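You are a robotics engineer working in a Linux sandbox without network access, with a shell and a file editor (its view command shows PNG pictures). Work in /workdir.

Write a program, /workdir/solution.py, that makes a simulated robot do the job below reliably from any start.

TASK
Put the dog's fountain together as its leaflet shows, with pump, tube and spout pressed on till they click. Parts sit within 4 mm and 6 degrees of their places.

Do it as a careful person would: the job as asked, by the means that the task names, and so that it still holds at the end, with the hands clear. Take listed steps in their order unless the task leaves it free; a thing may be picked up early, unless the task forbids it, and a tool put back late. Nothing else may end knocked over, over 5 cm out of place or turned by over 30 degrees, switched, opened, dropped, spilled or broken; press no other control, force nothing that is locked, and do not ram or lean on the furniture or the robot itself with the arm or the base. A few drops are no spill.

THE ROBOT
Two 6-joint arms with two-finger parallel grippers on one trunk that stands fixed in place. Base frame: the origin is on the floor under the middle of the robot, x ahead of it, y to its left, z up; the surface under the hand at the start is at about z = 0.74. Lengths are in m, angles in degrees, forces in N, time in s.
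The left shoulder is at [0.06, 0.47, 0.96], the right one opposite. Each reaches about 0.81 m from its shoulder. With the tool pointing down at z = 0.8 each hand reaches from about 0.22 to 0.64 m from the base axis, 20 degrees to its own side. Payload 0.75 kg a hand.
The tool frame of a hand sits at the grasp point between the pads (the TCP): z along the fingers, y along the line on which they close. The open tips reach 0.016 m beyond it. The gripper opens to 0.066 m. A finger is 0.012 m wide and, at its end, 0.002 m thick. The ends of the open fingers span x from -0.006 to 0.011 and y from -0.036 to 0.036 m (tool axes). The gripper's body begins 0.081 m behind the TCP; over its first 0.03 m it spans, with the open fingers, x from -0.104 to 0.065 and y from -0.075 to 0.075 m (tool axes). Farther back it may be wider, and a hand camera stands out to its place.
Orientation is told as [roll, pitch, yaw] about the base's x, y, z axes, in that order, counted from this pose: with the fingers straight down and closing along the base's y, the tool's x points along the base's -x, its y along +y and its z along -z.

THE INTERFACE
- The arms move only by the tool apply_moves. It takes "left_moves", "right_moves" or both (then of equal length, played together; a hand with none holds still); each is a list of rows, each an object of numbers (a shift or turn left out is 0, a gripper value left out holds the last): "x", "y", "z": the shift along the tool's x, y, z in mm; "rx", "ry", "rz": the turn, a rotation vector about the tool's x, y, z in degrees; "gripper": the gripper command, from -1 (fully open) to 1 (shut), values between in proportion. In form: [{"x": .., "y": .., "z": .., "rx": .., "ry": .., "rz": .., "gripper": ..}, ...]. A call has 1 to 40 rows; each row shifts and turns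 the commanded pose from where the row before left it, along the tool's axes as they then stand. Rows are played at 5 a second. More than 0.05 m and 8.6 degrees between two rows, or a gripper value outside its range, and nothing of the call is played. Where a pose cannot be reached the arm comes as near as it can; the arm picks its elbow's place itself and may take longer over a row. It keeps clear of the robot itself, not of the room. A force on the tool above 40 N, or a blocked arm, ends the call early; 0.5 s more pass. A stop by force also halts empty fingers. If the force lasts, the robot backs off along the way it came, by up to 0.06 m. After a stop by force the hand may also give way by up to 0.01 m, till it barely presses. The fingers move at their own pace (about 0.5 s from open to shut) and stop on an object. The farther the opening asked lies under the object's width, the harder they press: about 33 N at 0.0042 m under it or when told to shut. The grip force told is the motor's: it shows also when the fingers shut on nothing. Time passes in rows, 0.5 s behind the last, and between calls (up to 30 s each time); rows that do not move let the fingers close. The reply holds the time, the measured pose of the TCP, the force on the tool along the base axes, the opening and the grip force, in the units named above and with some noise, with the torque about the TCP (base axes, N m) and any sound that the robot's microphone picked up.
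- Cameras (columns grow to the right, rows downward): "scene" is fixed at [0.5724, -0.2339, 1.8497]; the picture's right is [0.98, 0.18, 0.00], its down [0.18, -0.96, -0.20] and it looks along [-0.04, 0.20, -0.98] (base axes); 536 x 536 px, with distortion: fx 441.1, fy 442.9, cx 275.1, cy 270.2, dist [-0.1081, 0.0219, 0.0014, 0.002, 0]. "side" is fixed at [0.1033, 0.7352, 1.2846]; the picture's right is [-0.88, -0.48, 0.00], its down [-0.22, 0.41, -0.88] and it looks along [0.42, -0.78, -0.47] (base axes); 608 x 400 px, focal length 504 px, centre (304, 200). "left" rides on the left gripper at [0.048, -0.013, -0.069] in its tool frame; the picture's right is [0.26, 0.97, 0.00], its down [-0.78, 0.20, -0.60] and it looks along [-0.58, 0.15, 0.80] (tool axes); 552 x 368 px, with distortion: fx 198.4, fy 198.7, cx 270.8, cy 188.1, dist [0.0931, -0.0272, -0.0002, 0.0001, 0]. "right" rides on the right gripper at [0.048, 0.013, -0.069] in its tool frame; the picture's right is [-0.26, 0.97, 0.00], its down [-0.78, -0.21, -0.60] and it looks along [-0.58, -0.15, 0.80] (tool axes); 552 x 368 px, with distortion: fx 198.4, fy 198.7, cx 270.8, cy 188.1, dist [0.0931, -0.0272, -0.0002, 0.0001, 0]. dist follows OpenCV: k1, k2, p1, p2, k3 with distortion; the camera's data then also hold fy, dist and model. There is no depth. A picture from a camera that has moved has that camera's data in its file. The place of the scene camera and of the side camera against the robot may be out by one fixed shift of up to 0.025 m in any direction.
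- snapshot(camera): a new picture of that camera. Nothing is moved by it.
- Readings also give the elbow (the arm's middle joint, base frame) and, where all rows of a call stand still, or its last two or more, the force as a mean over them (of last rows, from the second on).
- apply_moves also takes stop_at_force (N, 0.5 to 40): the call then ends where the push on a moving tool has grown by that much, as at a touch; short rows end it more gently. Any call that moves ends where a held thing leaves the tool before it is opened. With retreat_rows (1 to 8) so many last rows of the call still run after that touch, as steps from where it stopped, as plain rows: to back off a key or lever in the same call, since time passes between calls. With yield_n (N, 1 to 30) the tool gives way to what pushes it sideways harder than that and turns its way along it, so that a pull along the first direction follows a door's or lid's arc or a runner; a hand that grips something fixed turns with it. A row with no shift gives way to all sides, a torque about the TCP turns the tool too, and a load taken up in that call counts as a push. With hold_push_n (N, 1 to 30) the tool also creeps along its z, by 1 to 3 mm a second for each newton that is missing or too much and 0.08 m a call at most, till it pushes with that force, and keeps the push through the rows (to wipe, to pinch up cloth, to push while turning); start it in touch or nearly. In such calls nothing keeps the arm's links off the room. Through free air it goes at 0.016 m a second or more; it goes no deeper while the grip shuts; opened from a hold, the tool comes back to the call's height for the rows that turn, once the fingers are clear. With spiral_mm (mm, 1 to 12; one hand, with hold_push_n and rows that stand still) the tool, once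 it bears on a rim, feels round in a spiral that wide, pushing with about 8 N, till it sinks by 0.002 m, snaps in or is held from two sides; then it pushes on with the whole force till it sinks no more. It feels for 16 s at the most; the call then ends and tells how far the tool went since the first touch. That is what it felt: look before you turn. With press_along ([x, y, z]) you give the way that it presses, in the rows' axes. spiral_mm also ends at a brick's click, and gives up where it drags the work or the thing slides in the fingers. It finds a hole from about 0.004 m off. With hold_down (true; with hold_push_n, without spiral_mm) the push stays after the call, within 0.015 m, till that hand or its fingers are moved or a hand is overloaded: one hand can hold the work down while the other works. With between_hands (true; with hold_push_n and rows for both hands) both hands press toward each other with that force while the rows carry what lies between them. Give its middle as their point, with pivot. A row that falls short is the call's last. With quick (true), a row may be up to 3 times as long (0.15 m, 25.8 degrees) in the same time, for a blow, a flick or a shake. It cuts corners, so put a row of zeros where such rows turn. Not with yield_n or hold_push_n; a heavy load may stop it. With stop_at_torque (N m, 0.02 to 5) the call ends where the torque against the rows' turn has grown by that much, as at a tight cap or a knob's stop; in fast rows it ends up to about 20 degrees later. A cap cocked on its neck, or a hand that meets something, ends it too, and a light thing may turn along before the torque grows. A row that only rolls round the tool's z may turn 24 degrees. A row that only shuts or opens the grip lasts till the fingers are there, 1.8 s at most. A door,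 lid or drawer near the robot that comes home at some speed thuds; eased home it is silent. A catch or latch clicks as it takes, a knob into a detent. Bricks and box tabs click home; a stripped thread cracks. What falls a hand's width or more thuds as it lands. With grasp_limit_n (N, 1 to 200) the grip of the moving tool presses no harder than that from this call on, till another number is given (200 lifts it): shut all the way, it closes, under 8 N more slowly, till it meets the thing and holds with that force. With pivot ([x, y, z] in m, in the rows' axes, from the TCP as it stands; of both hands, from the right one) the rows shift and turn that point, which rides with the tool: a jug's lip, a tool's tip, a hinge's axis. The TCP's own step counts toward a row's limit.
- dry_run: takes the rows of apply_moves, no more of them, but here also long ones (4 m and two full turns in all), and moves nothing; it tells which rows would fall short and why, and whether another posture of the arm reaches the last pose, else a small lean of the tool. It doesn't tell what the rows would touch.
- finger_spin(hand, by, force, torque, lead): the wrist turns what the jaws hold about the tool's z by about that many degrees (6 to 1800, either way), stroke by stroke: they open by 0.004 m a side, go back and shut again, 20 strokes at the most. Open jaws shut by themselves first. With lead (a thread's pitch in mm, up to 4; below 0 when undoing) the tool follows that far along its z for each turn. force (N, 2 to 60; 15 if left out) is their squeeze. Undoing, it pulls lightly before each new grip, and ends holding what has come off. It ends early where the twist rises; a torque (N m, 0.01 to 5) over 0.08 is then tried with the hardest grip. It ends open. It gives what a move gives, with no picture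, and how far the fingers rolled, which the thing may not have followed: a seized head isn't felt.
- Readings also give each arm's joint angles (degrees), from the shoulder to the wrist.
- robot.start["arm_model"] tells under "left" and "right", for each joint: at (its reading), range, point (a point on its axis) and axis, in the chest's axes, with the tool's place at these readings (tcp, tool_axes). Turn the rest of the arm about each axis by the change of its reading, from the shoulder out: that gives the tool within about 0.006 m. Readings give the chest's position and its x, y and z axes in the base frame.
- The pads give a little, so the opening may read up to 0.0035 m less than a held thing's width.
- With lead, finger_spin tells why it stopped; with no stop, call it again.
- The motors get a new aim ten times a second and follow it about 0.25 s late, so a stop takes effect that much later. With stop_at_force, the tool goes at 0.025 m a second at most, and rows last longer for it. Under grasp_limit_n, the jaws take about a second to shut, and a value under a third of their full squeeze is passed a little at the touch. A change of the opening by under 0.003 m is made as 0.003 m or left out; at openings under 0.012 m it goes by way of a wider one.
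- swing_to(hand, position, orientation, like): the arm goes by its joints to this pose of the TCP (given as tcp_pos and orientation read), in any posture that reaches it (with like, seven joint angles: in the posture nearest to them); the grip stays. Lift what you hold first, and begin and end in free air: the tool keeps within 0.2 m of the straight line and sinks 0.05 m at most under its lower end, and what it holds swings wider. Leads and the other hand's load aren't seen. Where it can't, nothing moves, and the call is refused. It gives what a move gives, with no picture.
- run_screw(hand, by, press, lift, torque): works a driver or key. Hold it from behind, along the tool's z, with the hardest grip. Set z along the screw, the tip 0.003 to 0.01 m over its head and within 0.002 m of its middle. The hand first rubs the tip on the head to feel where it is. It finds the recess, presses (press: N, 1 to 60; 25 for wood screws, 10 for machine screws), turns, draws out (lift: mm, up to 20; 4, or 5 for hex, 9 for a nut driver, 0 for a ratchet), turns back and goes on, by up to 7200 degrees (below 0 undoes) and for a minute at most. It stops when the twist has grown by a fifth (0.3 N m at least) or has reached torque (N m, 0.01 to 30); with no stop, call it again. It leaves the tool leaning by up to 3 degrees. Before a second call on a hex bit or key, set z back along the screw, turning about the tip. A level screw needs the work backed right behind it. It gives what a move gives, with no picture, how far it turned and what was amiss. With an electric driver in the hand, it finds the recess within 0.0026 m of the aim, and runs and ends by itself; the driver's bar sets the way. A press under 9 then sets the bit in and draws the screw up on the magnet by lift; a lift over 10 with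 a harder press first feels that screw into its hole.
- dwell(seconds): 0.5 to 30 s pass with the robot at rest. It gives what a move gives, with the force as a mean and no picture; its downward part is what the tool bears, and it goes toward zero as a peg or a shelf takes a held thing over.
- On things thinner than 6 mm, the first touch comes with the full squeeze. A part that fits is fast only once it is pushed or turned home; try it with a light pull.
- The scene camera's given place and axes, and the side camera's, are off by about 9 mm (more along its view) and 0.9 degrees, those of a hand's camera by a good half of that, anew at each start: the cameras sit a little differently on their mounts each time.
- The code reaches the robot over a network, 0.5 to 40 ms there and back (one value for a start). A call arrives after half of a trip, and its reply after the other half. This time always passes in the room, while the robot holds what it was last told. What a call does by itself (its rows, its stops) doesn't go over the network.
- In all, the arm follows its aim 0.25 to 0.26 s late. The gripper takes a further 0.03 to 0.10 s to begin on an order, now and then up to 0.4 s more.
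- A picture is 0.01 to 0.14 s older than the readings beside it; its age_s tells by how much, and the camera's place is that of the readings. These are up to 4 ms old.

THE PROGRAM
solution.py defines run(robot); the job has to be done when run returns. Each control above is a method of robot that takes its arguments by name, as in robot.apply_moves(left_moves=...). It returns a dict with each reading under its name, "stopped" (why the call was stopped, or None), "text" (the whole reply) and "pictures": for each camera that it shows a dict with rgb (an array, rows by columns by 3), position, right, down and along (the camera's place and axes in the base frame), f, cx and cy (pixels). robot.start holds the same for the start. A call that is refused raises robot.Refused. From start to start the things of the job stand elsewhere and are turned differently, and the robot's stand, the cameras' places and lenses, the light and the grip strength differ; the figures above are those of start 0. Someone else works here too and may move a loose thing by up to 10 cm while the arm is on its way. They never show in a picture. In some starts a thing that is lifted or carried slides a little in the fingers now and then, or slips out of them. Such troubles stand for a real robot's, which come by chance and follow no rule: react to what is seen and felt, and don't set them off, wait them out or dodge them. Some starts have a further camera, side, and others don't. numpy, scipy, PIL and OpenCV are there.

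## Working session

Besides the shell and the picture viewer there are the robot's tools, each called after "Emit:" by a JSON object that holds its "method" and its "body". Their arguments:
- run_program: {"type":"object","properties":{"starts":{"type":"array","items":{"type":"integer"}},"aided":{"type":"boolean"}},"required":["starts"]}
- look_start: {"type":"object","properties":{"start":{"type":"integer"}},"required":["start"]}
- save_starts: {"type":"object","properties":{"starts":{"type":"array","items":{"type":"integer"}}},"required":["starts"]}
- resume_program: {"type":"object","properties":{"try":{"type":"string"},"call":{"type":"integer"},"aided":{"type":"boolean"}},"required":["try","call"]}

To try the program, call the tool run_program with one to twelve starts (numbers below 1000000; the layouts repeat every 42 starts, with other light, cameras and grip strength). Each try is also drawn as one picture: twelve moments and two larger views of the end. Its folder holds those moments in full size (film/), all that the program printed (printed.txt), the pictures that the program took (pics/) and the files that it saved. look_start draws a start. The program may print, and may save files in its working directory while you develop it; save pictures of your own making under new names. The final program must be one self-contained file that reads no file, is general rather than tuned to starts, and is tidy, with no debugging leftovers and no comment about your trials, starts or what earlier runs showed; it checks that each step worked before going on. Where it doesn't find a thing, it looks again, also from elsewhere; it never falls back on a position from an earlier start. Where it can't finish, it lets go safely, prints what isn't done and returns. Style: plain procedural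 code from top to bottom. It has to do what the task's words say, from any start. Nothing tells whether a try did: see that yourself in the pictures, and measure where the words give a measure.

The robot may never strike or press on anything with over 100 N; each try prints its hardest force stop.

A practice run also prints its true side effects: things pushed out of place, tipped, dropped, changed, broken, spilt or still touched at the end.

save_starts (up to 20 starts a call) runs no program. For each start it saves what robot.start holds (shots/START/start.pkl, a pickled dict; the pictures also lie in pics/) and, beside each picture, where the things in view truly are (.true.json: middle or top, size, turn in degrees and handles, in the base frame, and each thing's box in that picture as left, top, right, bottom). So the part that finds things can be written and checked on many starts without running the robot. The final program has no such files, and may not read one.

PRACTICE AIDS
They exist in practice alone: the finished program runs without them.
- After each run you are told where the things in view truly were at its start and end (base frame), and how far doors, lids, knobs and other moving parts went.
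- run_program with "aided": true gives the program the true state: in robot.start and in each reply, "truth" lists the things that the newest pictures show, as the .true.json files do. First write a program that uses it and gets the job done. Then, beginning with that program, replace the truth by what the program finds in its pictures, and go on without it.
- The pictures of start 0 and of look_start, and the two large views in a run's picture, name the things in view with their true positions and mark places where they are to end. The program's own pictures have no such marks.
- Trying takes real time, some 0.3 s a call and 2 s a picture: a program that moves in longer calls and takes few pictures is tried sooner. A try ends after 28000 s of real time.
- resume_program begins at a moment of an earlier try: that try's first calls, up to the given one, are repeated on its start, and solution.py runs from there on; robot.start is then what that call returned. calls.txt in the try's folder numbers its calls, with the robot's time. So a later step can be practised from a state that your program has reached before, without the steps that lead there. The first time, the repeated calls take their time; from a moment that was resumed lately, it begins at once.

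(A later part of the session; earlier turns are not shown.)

View /workdir/work/a.png

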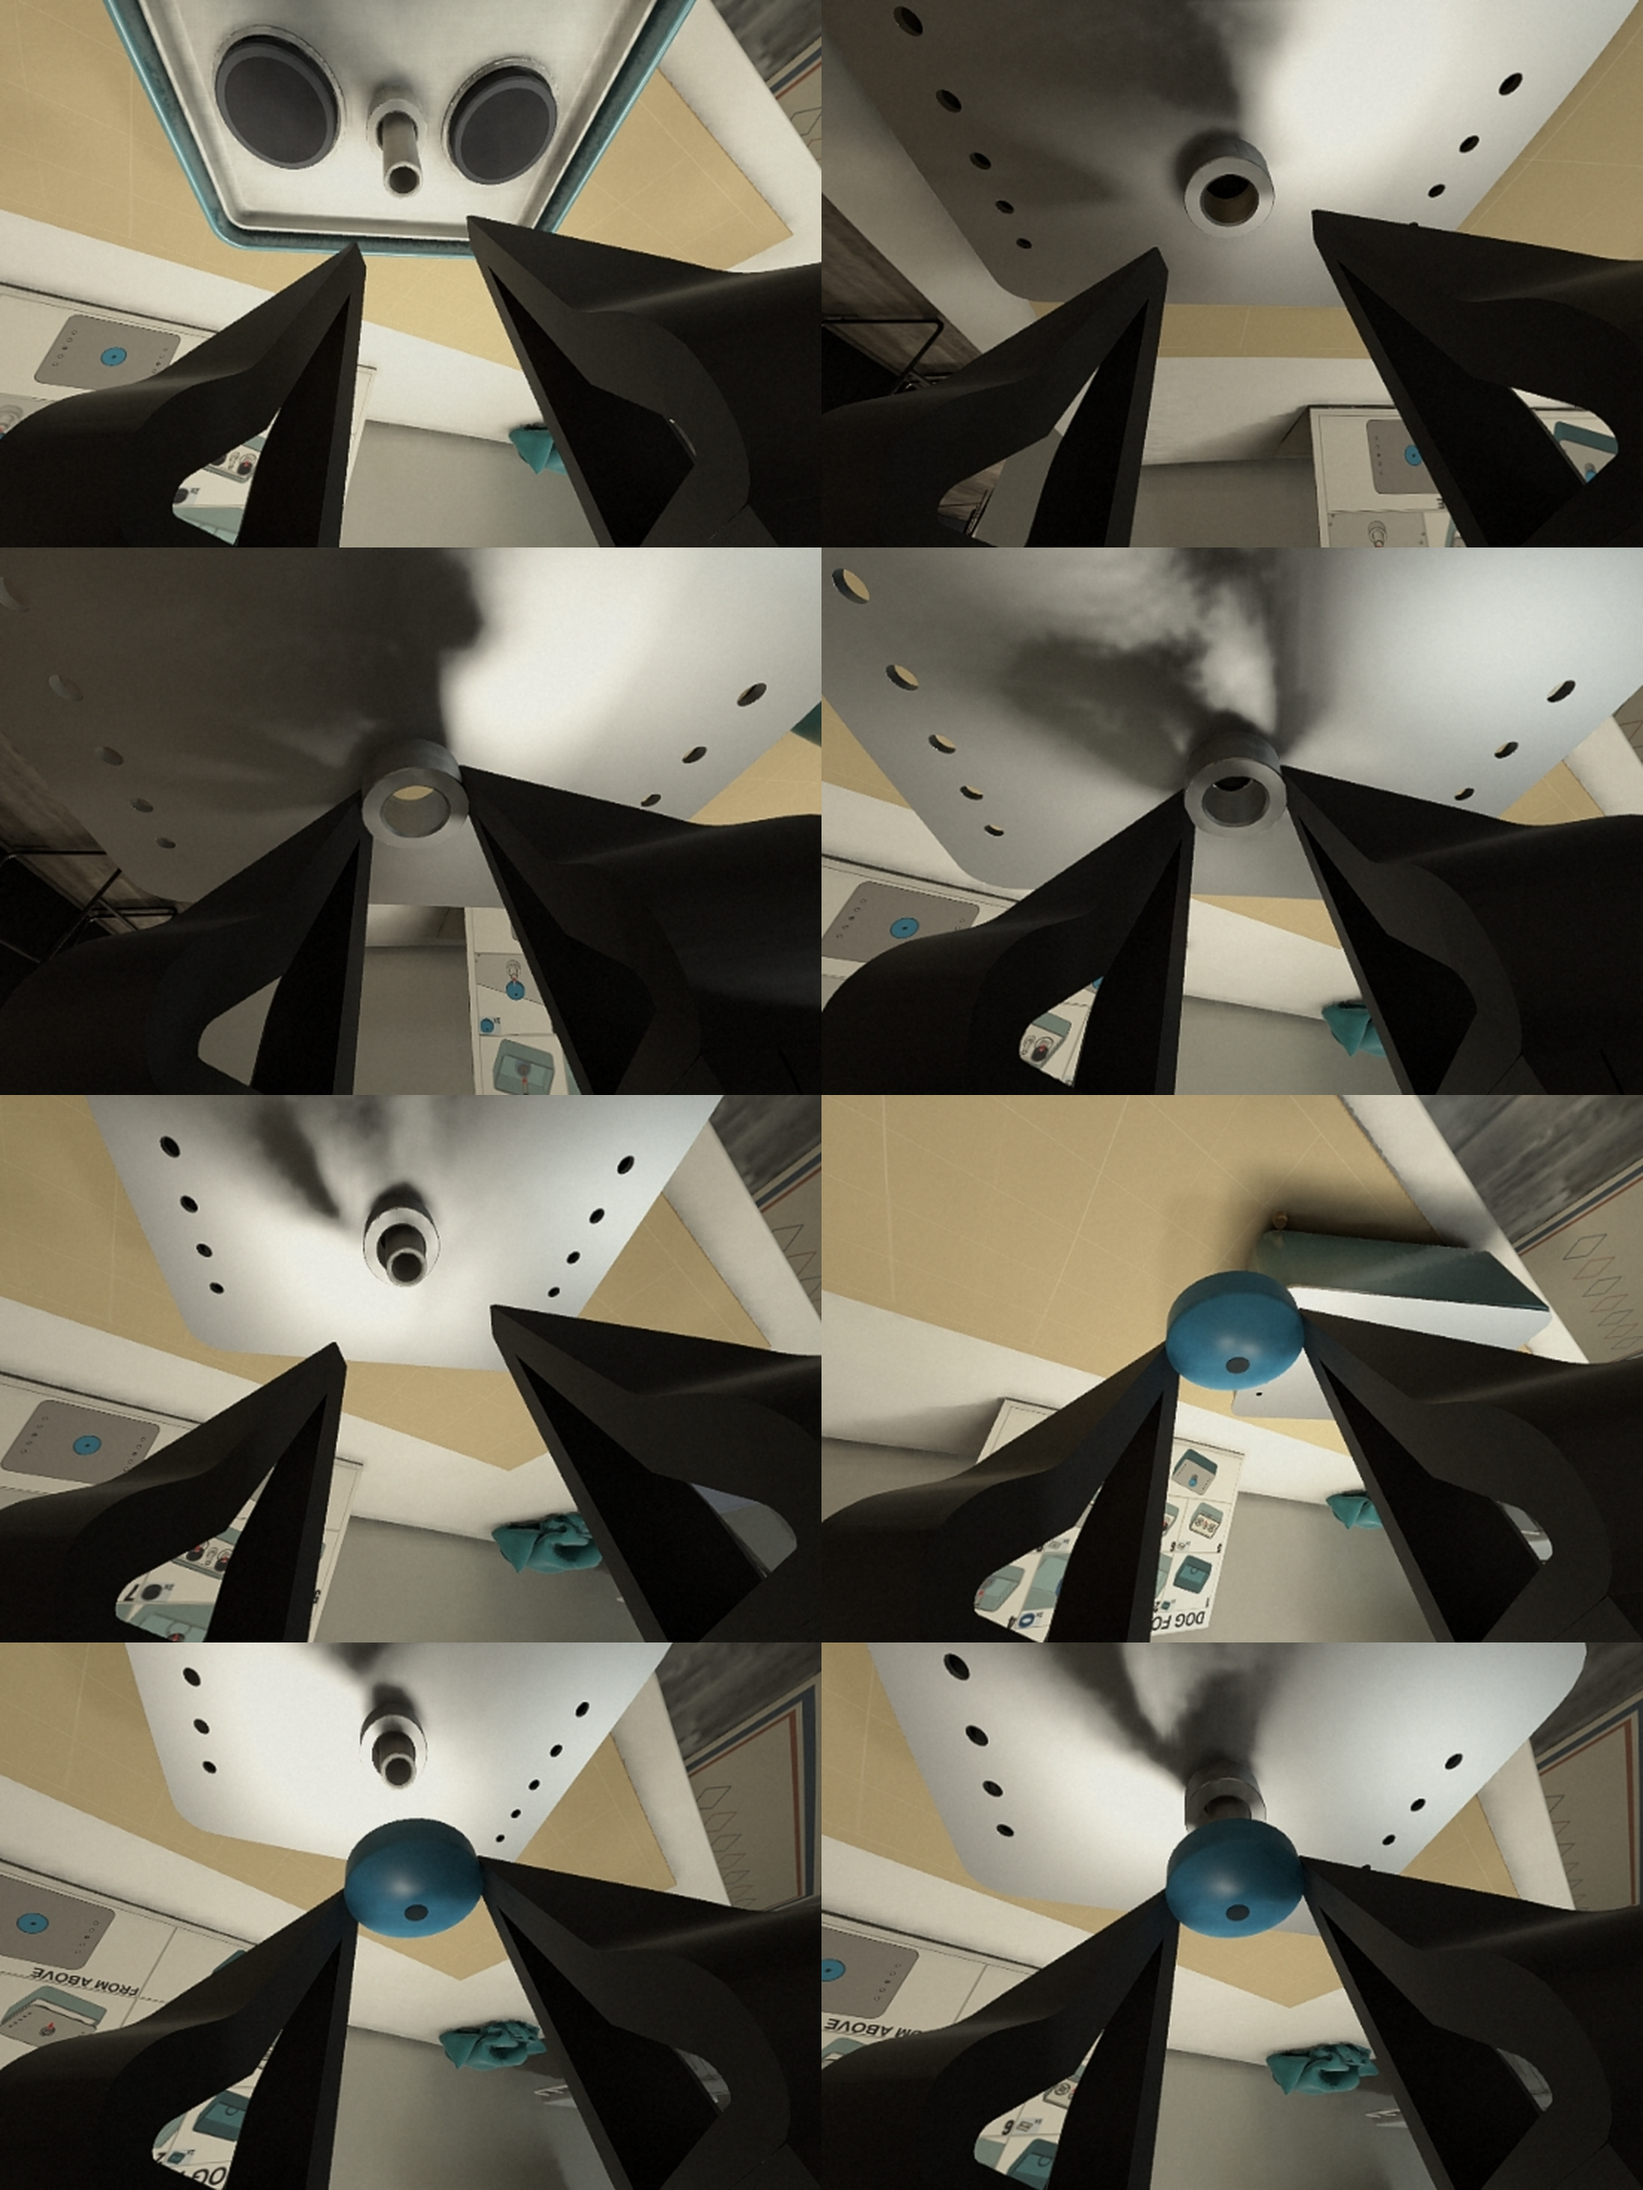

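```bash
cd /workdir/work; cat src/p4_estimate.py src/p3_vision.py; cat dbg.py stub.py
```

```text
# ---------------------------------------------------------------- what is where
#
# A stay is a thing at rest in one place: in the room, on the basin or in a hand. A sighting is its pose
# in one picture. All sightings together give the stays' poses and the errors of arms and cameras.

BOARD_TOP = 0.750
ARM_DOUBT = np.r_[np.array([1.2, 0.6, 0.6, 3, 3, 3]) * DEG,   # joints
                  np.array([7, 7, 3]) * MM,                   # shoulder's place
                  [4.5 * MM] * 3, [0.4 * DEG] * 3]            # camera on its mount
SCENE_DOUBT = np.r_[[18 * MM] * 3, [1.0 * DEG] * 3]
FIRST_DOUBT = np.r_[ARM_DOUBT, ARM_DOUBT, SCENE_DOUBT]
CAMERA_COLUMNS = {"left": np.arange(15), "right": np.arange(15, 30), "scene": np.arange(30, 36)}


def doubt(across, height, tilt, yaw):
    """Standard deviations of a pose, from mm and degrees."""
    return np.array([across * MM, across * MM, height * MM, tilt * DEG, tilt * DEG, yaw * DEG])


def mount(hand):
    """The hand's camera in the tool's frame."""
    return world.arms[hand].mount @ pose_from(world.arms[hand].error[9:])


def camera_pose(view):
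    if view.camera in HANDS:
        return tool_pose(view.camera, view.q) @ mount(view.camera)
    return view.given @ pose_from(world.scene_error)


def kind_of(name):
    return name.split()[-1]


def spread_of(kind, pose, deviation):
    """The covariance of a loose thing's pose, from deviations along its own axes, or level ones if it is askew."""
    frame = adjoint(inverse(pose) @ pose_of(middle_of(kind, pose))) if is_askew(pose) else np.eye(6)
    return frame * deviation ** 2 @ frame.T


def new_stay(name, pose, deviation, base=None):
    """From now on the thing is taken to be here; the pose is given in the frame of its base.

    In a hand the deviations are those of the point between the fingertips: across the jaws, along them and upward."""
    spread = spread_of(kind_of(name), pose, deviation)
    if base in HANDS:
        up = unit(tool_pose(base)[2, :3] * [1, 0, 1])
        frame = adjoint(inverse(pose) @ pose_of(PINCH, np.array([np.cross([0, 1, 0], up), [0, 1, 0], up]).T))
        spread = frame * deviation ** 2 @ frame.T
    stay = SimpleNamespace(name=name, kind=kind_of(name), pose=pose, guess=pose, base=base, seen=False,
                           weight=np.linalg.inv(spread), columns=len(world.spread) + np.arange(6))
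    world.stays.append(stay)
    world.parts[name] = stay
    world.spread = block_diag(world.spread, spread)
    return stay


def place_of(name):
    stay = world.parts[name]
    if stay.base is None:
        return stay.pose
    return (tool_pose(stay.base) if stay.base in HANDS else place_of(stay.base)) @ stay.pose


def corners_of(name):
    return apply(place_of(name), SHAPES[kind_of(name)].hull)


def predict(view, stay, carrier):
    """A stay's pose in a camera's frame, and its rates of change with the unknowns in the given columns."""
    hand, columns = view.camera, [CAMERA_COLUMNS[view.camera]]
    if hand in HANDS and (stay is None or stay.base == hand):
        pose = inverse(mount(hand)) @ (np.eye(4) if stay is None else stay.pose)
        rates = [np.zeros((6, 9)), -adjoint(inverse(pose))]
    else:
        place = stay.pose if carrier is None else carrier.pose @ stay.pose
        pose, rates = inverse(camera_pose(view)) @ place, []
        if hand in HANDS:
            moves = np.hstack([jacobian(hand, view.q, np.zeros(3)), np.eye(6, 3)])
            rates.append(-adjoint(inverse(place)) @ moves)
        rates.append(-adjoint(inverse(pose)))
    if stay is not None:
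        rates.append(np.eye(6))
        columns.append(stay.columns)
    if carrier is not None:
        rates.append(adjoint(inverse(stay.pose)))
        columns.append(carrier.columns)
    return pose, np.hstack(rates), np.concatenate(columns)


def carrier_of(stay):
    return world.parts.get(stay.base)


def record(view, stay, fit):
    """Keep a sighting, trusted no further than the shapes and the arm's model deserve."""
    size = SHAPES[stay.kind].half.min() if stay else 0.03
    ray = inverse(fit.pose)[:3, 3]
    noise = np.diag(np.r_[[0.3 * MM if view.camera in HANDS else 1.5 * MM] * 3, [0.1 * DEG + 0.3 * MM / size] * 3] ** 2)
    noise[:3, :3] += np.outer(ray, ray) * ((0.3 * MM + 0.2 * np.linalg.norm(ray) / view.focal[0]) / size) ** 2
    information = np.linalg.solve(np.eye(6) + fit.information @ noise, fit.information)
    world.sightings.append(SimpleNamespace(view=SimpleNamespace(camera=view.camera, q=view.q, given=view.given), stay=stay,
                                           carrier=stay and carrier_of(stay), pose=fit.pose, information=information))


def solve(rounds=3):
    """Least squares over all sightings; one that disagrees with the rest counts for less."""
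    for _ in range(rounds):
        errors = [world.arms[hand].error for hand in HANDS] + [world.scene_error]
        normal = block_diag(np.diag(FIRST_DOUBT ** -2), *[stay.weight for stay in world.stays])
        pull = -normal @ np.concatenate(errors + [step_from(inverse(stay.guess) @ stay.pose) for stay in world.stays])
        for sighting in world.sightings:
            pose, rates, columns = predict(sighting.view, sighting.stay, sighting.carrier)
            miss = step_from(inverse(pose) @ sighting.pose)
            fresh = not hasattr(sighting, "trust")
            sighting.trust = 1 if fresh else 1 / (1 + miss @ sighting.information @ miss / 20)
            weighted = sighting.trust * rates.T @ sighting.information
            normal[np.ix_(columns, columns)] += weighted @ rates
            pull[columns] += weighted @ miss
        step = np.linalg.solve(normal, pull)
        for error, columns in zip(errors, CAMERA_COLUMNS.values()):
            error += step[columns]
        for stay in world.stays:
            stay.pose = stay.pose @ pose_from(step[stay.columns])
    world.spread = np.linalg.inv(normal)


def shown_edges(view, name, pose):
    """The edges of a thing at this pose in the camera's frame that no other thing hides."""
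    eye = inverse(pose)[:3, 3]
    edges = edges_of(kind_of(name), eye)
    if name == "ring" and name in world.parts and (stay := world.parts[name]).base in HANDS:
        # Nipped by the jaws, the ring is an oval.
        across = stay.pose[1, :3]
        edges[:, 0] -= np.outer(edges[:, 0] @ across, across) * max(0, 1 - world.arms[stay.base].width / 0.0568)
    edges = edges[apply(pose, edges[:, 0])[:, 2] > 0.015]
    for other, stay in world.parts.items():
        if other not in (name, "board", "peg"):
            frame = inverse(place_of(other)) @ (place_of(name) if {name, other} <= {"basin", *world.done} else camera_pose(view) @ pose)
            edges = edges[~blocked(stay.kind, apply(frame, edges[:, 0]), apply(frame, eye), 0.5 * MM)]
    return edges


def sight(view, name, slack=doubt(0.7, 0.7, 0.4, 0.4)):
    """Look for a thing near where it should be; returns the fit if it is there."""
    stay = world.parts[name]
    guess, rates, columns = predict(view, stay, carrier_of(stay))
    spread = rates @ world.spread[np.ix_(columns, columns)] @ rates.T
    if SHAPES[stay.kind].round:
        spread[5] = spread[:, 5] = 0
    fit = match(view, lambda pose: shown_edges(view, name, pose), [guess], spread + np.diag(slack ** 2))
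    if fit:
        miss = step_from(inverse(guess) @ fit.pose)
        spread += np.diag(doubt(0.7, 1, 1, 0.5) ** 2)
        fit.surprise = miss @ np.linalg.solve(np.eye(6) + fit.information @ spread, fit.information) @ miss
    return fit if fit and fit.share > 0.45 else None


def sight_fingers(view):
    """The fingers show where the camera sits on the hand."""
    guess, rates, columns = predict(view, None, None)
    spread = rates @ world.spread[np.ix_(columns, columns)] @ rates.T + np.diag(doubt(0.3, 0.3, 0.2, 0.2) ** 2)
    cover(view, 0)
    fit = match(view, lambda pose: finger_edges(view.width), [guess], spread)
    if fit and fit.share > 0.5:
        record(view, None, fit)
        solve()
    view.slopes.clear()
    cover(view, 3)


def start_knowledge(start):
    world.arms = {hand: SimpleNamespace(error=np.zeros(15), trim=np.zeros((2, 6)), forward=np.ones(6, bool), adrift=True)
                  for hand in HANDS}
    world.scene_error, world.overview, world.clicks, world.done = np.zeros(6), None, 0, []
    world.spins = cycle((0, 110, -110, 55, -55))
    world.parts, world.stays, world.sightings = {}, [], []
    world.refuted, world.shunned, world.losses, world.fumbles = [], [], [], []
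    world.spread = np.diag(FIRST_DOUBT ** 2)
    take_readings(start)
    for hand, arm in world.arms.items():
        arm.command, arm.mount = arm.q, inverse(tool_pose(hand)) @ given_pose(start["pictures"][hand])
# ---------------------------------------------------------------- fitting shapes to pictures

SCATTER = np.random.default_rng(0).normal(size=(4000, 6)).clip(-3, 3) * 1.2


def project(view, points):
    """Pixels of points in the camera's frame."""
    k1, k2, p1, p2, k3 = view.distortion
    depth = np.maximum(points[..., 2], 1e-3)
    x, y = points[..., 0] / depth, points[..., 1] / depth
    r2 = np.minimum(x * x + y * y, 3.0)
    scale = 1 + r2 * (k1 + r2 * (k2 + r2 * k3))
    return np.stack([x * scale + 2 * p1 * x * y + p2 * (r2 + 2 * x * x),
                     y * scale + 2 * p2 * x * y + p1 * (r2 + 2 * y * y)], axis=-1) * view.focal + view.centre


def pixel_indices(view, pixels):
    rows, columns = view.covered.shape
    return (np.clip(pixels[..., 1] + 0.5, 0, rows - 1).astype(int), np.clip(pixels[..., 0] + 0.5, 0, columns - 1).astype(int))


def given_pose(shot):
    """Where the robot takes a picture's camera to be."""
    return pose_of(shot["position"], squared(np.array([shot["right"], shot["down"], shot["along"]]).T))


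def view_from(camera, shot):
    """A picture made ready for fitting: how dark, how blue and how red it is at each pixel."""
    rgb = cv2.GaussianBlur(shot["rgb"].astype(np.float32), (0, 0), 0.6)
    grey = rgb.mean(2)
    level = cv2.GaussianBlur(grey, (0, 0), 3) + 70
    tones = np.dstack([-grey, (rgb[..., 2] - rgb[..., :2].mean(2)) * 1.3, (rgb[..., 0] - rgb[..., 1]) * 0.7])
    tones[..., 1:] *= (level / (grey + 70))[..., None]
    view = SimpleNamespace(camera=camera, rgb=rgb, tones=tones, level=level, given=given_pose(shot),
                           focal=np.array([shot["f"], shot.get("fy", shot["f"])]),
                           centre=np.array([shot["cx"], shot["cy"]]), distortion=shot.get("dist", np.zeros(5)),
                           grain=np.median(np.abs(tones[:, 2:] - tones[:, :-2]), axis=(0, 1)),
                           white=np.percentile(rgb[::3, ::3], 92, axis=(0, 1)), slopes={}, q=None)
    if camera in HANDS:
        view.q, view.width = world.arms[camera].q.copy(), world.arms[camera].width
    cover(view, 3)
    return view


def cover(view, margin):
    """Mark the picture's border and the pixels that the hand's own fingers take up."""
    covered = np.zeros(view.level.shape, np.uint8)
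    if view.camera in HANDS and margin:
        for corners in apply(inverse(mount(view.camera)), finger_corners(view.width)):
            for first, last in zip(corners[:-2], corners[1:]):
                pixels = project(view, np.linspace(first, last, 4).reshape(-1, 3)).clip(-3000, 3000)
                cv2.fillConvexPoly(covered, cv2.convexHull(np.round(pixels).astype(np.int32)), 1)
        covered = cv2.dilate(covered, np.ones((2 * margin + 1, 2 * margin + 1), np.uint8))
    view.covered = np.pad(covered[3:-3, 3:-3], 3, constant_values=1) > 0


def trace(view, edges, pose):
    """Pixels and normals of edge samples, and how far each moves along its normal for a step of the pose."""
    points = apply(pose, edges[:, 0])
    pixels = project(view, points)
    rates = (project(view, points[:, None] + 1e-5 * pose[:3, :3].T) - pixels[:, None]) / 1e-5
    along, side = np.einsum("nki,nij->knj", edges[:, 1:3], rates)
    normals = unit(along[:, ::-1] * [1, -1])
    normals *= np.where(np.sum(normals * side, axis=1) < 0, -1, 1)[:, None]
    shifts = np.einsum("nij,nj->ni", rates, normals)
    return pixels, normals, np.hstack([shifts, np.cross(edges[:, 0], shifts)])


def strength(changes, tones):
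    """How much a change of the tones across an edge looks as it should."""
    return np.where(tones.any(-1), -np.sum(changes * tones, axis=-1), np.linalg.norm(changes, axis=-1))


def nearest_edges(view, pixels, normals, tones, reach):
    """Offset along each normal to the best edge within reach, and how clear that edge is (0 to 1)."""
    offsets = np.arange(-reach - 1.5, reach + 1.6, 0.5)
    lines = pixels[:, None] + offsets[:, None] * normals[:, None]
    sideways = 1.3 * normals[:, None, ::-1] * [1, -1]
    values = sum(cv2.remap(view.tones, (lines + side * sideways).astype(np.float32), None, cv2.INTER_LINEAR,
                           borderMode=cv2.BORDER_REPLICATE) for side in (-1, 0, 1)) / 3
    power, offsets = strength(values[:, 4:] - values[:, :-4], tones[:, None]), offsets[2:-2]
    peaks = np.zeros(power.shape, bool)
    peaks[:, 1:-1] = (power[:, 1:-1] >= power[:, 2:]) & (power[:, 1:-1] > power[:, :-2])
    best = np.clip(np.argmax(peaks * power * np.exp(-(offsets / reach) ** 2), axis=1), 1, len(offsets) - 2)
    each = np.arange(len(best))
    before, top, after = power[each, best - 1], power[each, best], power[each, best + 1]
    offset = offsets[best] + 0.25 * np.clip((before - after) / np.minimum(before - 2 * top + after, -1e-6), -1, 1)
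    faint = 1.5 * strength(-view.grain * np.where(tones.any(1)[:, None], tones, 1), tones)
    faint = faint + 0.015 * view.level[pixel_indices(view, pixels)]
    free = ~view.covered[pixel_indices(view, pixels + offset[:, None] * normals)]
    return offset, peaks[each, best] * free * np.clip(top / faint - 0.8, 0, 1)


def search(view, edges, pose, spread, keep):
    """Try many steps of a pose, scattered by their covariance. Returns the best few and their coarseness in pixels."""
    edges = edges[::len(edges) // 130 + 1]
    _, normals, rates = trace(view, edges, pose)
    wander = np.sqrt(np.mean(np.sum(rates @ spread * rates, axis=1)))
    blur = 1 if wander < 9 else 2 if wander < 18 else 4
    if blur not in view.slopes:
        smooth = cv2.GaussianBlur(view.tones, (0, 0), blur)
        view.slopes[blur] = np.stack(np.gradient(smooth, axis=(1, 0)), axis=-1) * (blur / view.level * ~view.covered)[..., None, None]
    steps = SCATTER[:int(np.clip(60 * (wander / blur) ** 2, 60, len(SCATTER)))] @ np.linalg.cholesky(spread).T
    steps[0] = 0
    points = edges[:, 0] + steps[:, None, :3] + np.cross(steps[:, None, 3:], edges[:, 0])
    slopes = view.slopes[blur][pixel_indices(view, project(view, apply(pose, points)))]
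    across = strength(np.einsum("cntk,nk->cnt", slopes, normals), edges[:, 3])
    along = np.abs(strength(np.einsum("cntk,nk->cnt", slopes, normals[:, ::-1] * [1, -1]), edges[:, 3]))
    scores = np.mean((np.maximum(across, 0) - 0.5 * along) / (np.abs(across) + along + 0.025), axis=1)
    found = []
    for _ in range(keep):
        best = np.argmax(scores)
        found.append((scores[best], pose @ pose_from(steps[best])))
        scores[np.mean(np.abs((steps - steps[best]) @ rates.T), axis=1) < 1.5 * blur] = -1
    return [item for item in found if item[0] > max(0, 0.6 * found[0][0])], blur


def refine(view, edges, pose, guess, spread, blur):
    """Draw a pose onto the edges in the picture. Returns it with the share and the number of the samples
    that match, their extent in pixels, and the information that the edges hold about it."""
    prior = np.linalg.inv(spread)
    leeway = max(1, 0.7 * MM * view.focal[0] / np.linalg.norm(pose[:3, 3]))   # what the shape's own errors make in pixels
    for reach in [reach * leeway for reach in (10, 7, 5, 3.5, 2.5, 2, 2) if reach <= 2 + 2 * blur]:
        pixels, normals, rates = trace(view, edges, pose)
        offsets, clear = nearest_edges(view, pixels, normals, edges[:, 3], reach)
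        drift, step = step_from(inverse(guess) @ pose), np.zeros(6)
        for scale in (0.6, 0.4, 0.3, 0.3):
            weights = clear / (1 + ((offsets - rates @ step) / (scale * reach)) ** 2) ** 2
            weights /= leeway ** 2
            information = rates.T * weights @ rates
            step = np.linalg.solve(information + prior, rates.T @ (weights * offsets) - prior @ drift)
        pose = pose @ pose_from(step)
    hits = clear * np.exp(-((offsets - rates @ step) / leeway) ** 2)
    shown = np.sum(~view.covered[pixel_indices(view, pixels)])
    return SimpleNamespace(pose=pose, share=hits.sum() / (shown + 4), matched=hits.sum(), information=information,
                           extent=4 * len(np.unique(pixels[hits > 0.5] // 4, axis=0)))


def match(view, edges_at, guesses, spread):
    """The best fit near any of the guessed poses in the camera's frame, or None if too little would show."""
    starts, fits = [], []
    for guess in guesses:
        edges = edges_at(guess)
        if np.sum(~view.covered[pixel_indices(view, project(view, apply(guess, edges[:, 0])))]) >= 12:
            found, blur = search(view, edges, guess, spread, 3)
            starts += [(score, pose, guess, edges, blur) for score, pose in found]
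            if len(guesses) == 1:
                starts.append((np.inf, guess, guess, edges, min(blur, 2)))
    for _, pose, guess, edges, blur in sorted(starts, key=lambda start: -start[0])[:3 + (len(guesses) == 1)]:
        fit = refine(view, edges, pose, guess, 4 * spread, blur)
        if gap_between(fit.pose, guess)[0] > 4 * MM and len(edges := edges_at(fit.pose)) >= 12:
            fit = refine(view, edges, fit.pose, guess, 4 * spread, 1)
        fits.append(fit)
    return max(fits, key=lambda fit: fit.share * fit.matched ** 0.3, default=None)
# dev wrapper: logs and records everything; never part of the final program
import lib
from lib import *
import functools, traceback
G=lib.__dict__
LOG=open('log.txt','w'); S=SimpleNamespace(n=0,shots=[],truth=None,depth=0,t=0,cur=None)
def out(*a): print(f'{S.n:4d}','  '*S.depth+' '.join(str(x) for x in a),file=LOG,flush=True)
class Proxy:
    def __init__(s,r): s.r=r; s.start=r.start; s.Refused=r.Refused
    def __getattr__(s,k):
        f=getattr(s.r,k)
        def g(**kw):
            o=f(**kw); S.n+=1; S.t=o.get('time_s',S.t)
            if o.get('stopped'):
                S.truth=o.get('truth'); out('!!',o['stopped'][:70],'w',o.get('left_gripper_width'),o.get('right_gripper_width'),f't={S.t}',*[tr(n) for n,s in W.parts.items() if s.base in HANDS])
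            for l in o['text'].splitlines():
                if l.startswith('heard'): out('**',l)
            S.truth=o.get('truth')
            for h in HANDS:
                if h+'_wrist_force' in o: W.arms[h].force=np.array(o.get(h+'_mean force',o[h+'_wrist_force']))
            if k=='snapshot':
                S.truth=o.get('truth'); c=kw['camera']
                S.cur=dict(n=S.n,cam=c,pic=o['pictures'][c],truth=S.truth,fits=[]); S.shots.append(S.cur)
            return o
        return g
def wrapf(name,pre=None,post=None,nest=True):
    f=G[name]
    def g(*a,**k):
        if pre: out(name,pre(*a,**k))
        S.depth+=nest
        try: r=f(*a,**k)
        finally: S.depth-=nest
        if post: 
            t=post(r,*a,**k)
            if t is not None: out(name,t)
        return r
    G[name]=g
def lean_of(g): return np.arctan2(-g[2,0],-g[2,2])/DEG
def mm(v): return np.round(np.array(v)*1000,1)
def tr(name):
    if not S.truth: return ''
    B=[t for t in S.truth if 'basin' in t['name']]; r=''
    for t in S.truth:
        if true_pose(t)[0]==kind_of(name):
            if B and name!='basin' and np.hypot(*(np.array(t['centre'])-B[0]['centre'])[:2])<.09:
                d=about_z(-B[0]['yaw']*DEG)[:2,:2]@(np.array(t['centre'])-B[0]['centre'])[:2]
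                r+=f" T{mm(d)} z{(t['foot_top_z'][0]-.75)*1000:.0f} t{t['tilt']:.0f}"+(f" y{wrap(t['yaw']-B[0]['yaw'],180):.0f}" if name in('tray','plate') else '')
            elif name in W.parts and np.hypot(*(np.array(t['centre'])-place_of(name)[:3,3])[:2])<.05: r+=f" T{mm(t['centre'])} t{t['tilt']:.0f}"
    return r
def p_sight(r,view,name,*a):
    if r: S.cur['fits'].append((name,r.pose,r.share,r.matched,r.surprise,shown_edges(view,name,r.pose)))
def p_look(r,hand,*wanted,**k):
    S.cur.update(q={h:W.arms[h].q.copy() for h in HANDS},w={h:W.arms[h].width for h in HANDS},tag=' '.join(wanted),mount=mount(hand),places={n:place_of(n) for n in W.parts},eye=tool_pose(hand)@mount(hand))
    t=f'#{len(S.shots)-1} {hand[0]} {"ok" if r else "MISSING"} '
    for name,pose,sh,m,su,_ in S.cur['fits']:
        if name in wanted or su>25:
            t+=f' {name[:4]}:{sh:.2f}/{m:.0f}/{su:.0f}'
            if name in wanted and name in W.parts: t+=str(mm((S.cur['eye']@pose)[:3,3]-place_of(name)[:3,3]))
        else: t+=' '+name[:2]
    for n in wanted:
        if n in W.parts and W.parts[n].base=='basin': t+=f' | off{mm(W.parts[n].pose[:3,3])} t{tilt_of(W.parts[n].pose)/DEG:.1f}'
        if n in W.parts and W.parts[n].base in HANDS: t+=f' | in{mm(apply(inverse(W.parts[n].pose),PINCH))} t{tilt_of(place_of(n))/DEG:.1f}'
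        t+=tr(n)
    return t
def miss(hand,goal,point): return mm(apply(tool_pose(hand),point)-apply(goal,point))
wrapf('sight',post=p_sight,nest=False)
_sm=G['sight_moved']
def sm(v,n):
    k=len(S.cur['fits']); s0=resting_stay(n); r=_sm(v,n); F=S.cur['fits'][k:]
    if r and resting_stay(n) is not s0 and F and F[0][4]<25: out('switch',n,f'{F[0][2]:.2f}->{r.share:.2f}')
    S.cur['fits'][k:]=[f for f in F if r and f[1] is r.pose] or F[:1]
    return r
G['sight_moved']=sm
pass; wrapf('look',post=p_look,nest=False)
wrapf('find',post=lambda r,v,n,h=(): f'{n} {v.camera} '+(f'{r.share:.2f} {mm(place_of(n)[:3,3])} t{tilt_of(place_of(n))/DEG:.0f}'+tr(n) if r else 'NONE') if W.done or len(S.shots)>1 or not r else None)
wrapf('advance',pre=lambda n:f'{n} t={S.t:.0f} cpu={time.process_time():.0f}')
wrapf('pick_up',pre=lambda h,n,g:f'{h} {n} lean {lean_of(g):.0f} at {mm(place_of(n)[:3,3])}',post=lambda r,h,n,g:f'w={W.arms[h].width*1000:.1f}')
wrapf('set_down',pre=lambda h,n,s=():f'{h} {n} {s and mm(s[0][:3,3])}')
wrapf('shift_basin',pre=lambda p:f'{p.hand} {mm(place_of("basin")[:2,3])} -> {mm(p.target[:2,3])} r{gap_between(p.target,place_of("basin"))[1]/DEG:.0f}',post=lambda r,p:f'missed by {np.array(gap_between(p.target,place_of("basin")))/[MM,DEG]}')
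wrapf('insert',pre=lambda h,n,s:f'{h} {n} d={distance_from(h,place_of("basin")[:3,3]):.3f}')
wrapf('settle',post=lambda r,h,g,p,*a:None if r and len(a)<3 and np.abs(miss(h,g,p)).max()<2 else f'{r} {miss(h,g,p)} yaw {yaw_of(tool_pose(h)@inverse(g))/DEG:.1f} ang {gap_between(g,tool_pose(h))[1]/DEG:.1f}'+(tr(held_by(h)) if held_by(h) else ''))
wrapf('sweep',pre=lambda n,v:n); wrapf('regroup',pre=lambda:[round(W.arms[h].width*1000,1) for h in HANDS])
wrapf('look_for_wedge',post=lambda r,h:f'>> wedge {tilt_of(place_of("ring"))/DEG:.0f}'+tr('ring') if r else 'no'+tr('ring'))
wrapf('sink',post=lambda r,h,g,p,f:None if f>0 and r<f+.002 else f'{miss(h,g,p)} F{W.arms[h].force}')
wrapf('press_home',post=lambda r,h,n,s,c:f'{r} {miss(h,aim(n,s),W.parts[n].pose[:3,3])} F{W.arms[h].force} cmd {S.force}')
_bd=G['bear_down']; S.force=0
def bd(h,g,p,f): S.force=f; return _bd(h,g,p,f)
G['bear_down']=bd
_sj=G['set_jaws']
def sj(h,w,**k):
    _sj(h,w,**k)
    if held_by(h)=='ring' and w>0: out('jaws',round(W.arms[h].width*1000,1),tr('ring'))
G['set_jaws']=sj
S.plays=[]; S.wanted=None
_play=G['play']
def play_(h,commands,rest=0):
    a=W.arms[h]; f=sys._getframe(1); rec=dict(n=S.n,h=h,q0=a.q.copy(),c0=a.command.copy(),cs=np.array(commands),by=f.f_code.co_name,up=f.f_back.f_code.co_name,load=held_by(h),t0=S.t,trim=a.trim.copy(),fw=a.forward.copy())
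    if rec['by']=='nudge': rec.update(wanted=f.f_locals['wanted'].copy(),lift=f.f_locals['lift'],free=f.f_locals['free'],miss=f.f_locals['miss'].copy())
    try: return _play(h,commands,rest)
    finally: rec.update(q1=a.q.copy(),F=np.array(getattr(a,'force',0)),t1=S.t); S.plays.append(rec)
G['play']=play_
def checkpoint():
    pickle.dump({k:v for k,v in vars(W).items() if k not in('robot','view','spins')},open(f'ck_{S.n}.pkl','wb'))
_adv=G['advance']
def adv(n): checkpoint(); return _adv(n)
G['advance']=adv
_tk=G['take_readings']
def _print(*a): out('>>',*a); print(*a)
G['print']=_print
def run(robot):
    t0=time.time()
    try:
        if os.path.exists('/workdir/work/hook.py'): exec(open('/workdir/work/hook.py').read(),globals())
        if robot.start.get('time_s',1)>0:
            f=open('/workdir/work/resume.txt').read().strip(); vars(W).update(pickle.load(open('/workdir/runs/'+f,'rb'))); S.n=int(f.split('_')[-1][:-4]); W.robot=Proxy(robot); W.spins=cycle((0,110,-110,55,-55)); G['build']()
        else: G['run'](Proxy(robot))
    except StopAsyncIteration: out('>> practice ends early')
    except Exception: out(traceback.format_exc()); raise
    finally:
        out(f'end t={S.t:.0f} real={time.time()-t0:.0f} cpu={time.process_time():.0f}'); pickle.dump(S.shots,open('data.pkl','wb')); pickle.dump(S.plays,open('plays.pkl','wb'))
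import sys; sys.path.insert(0,'/workdir/work')
from dbg import run
```

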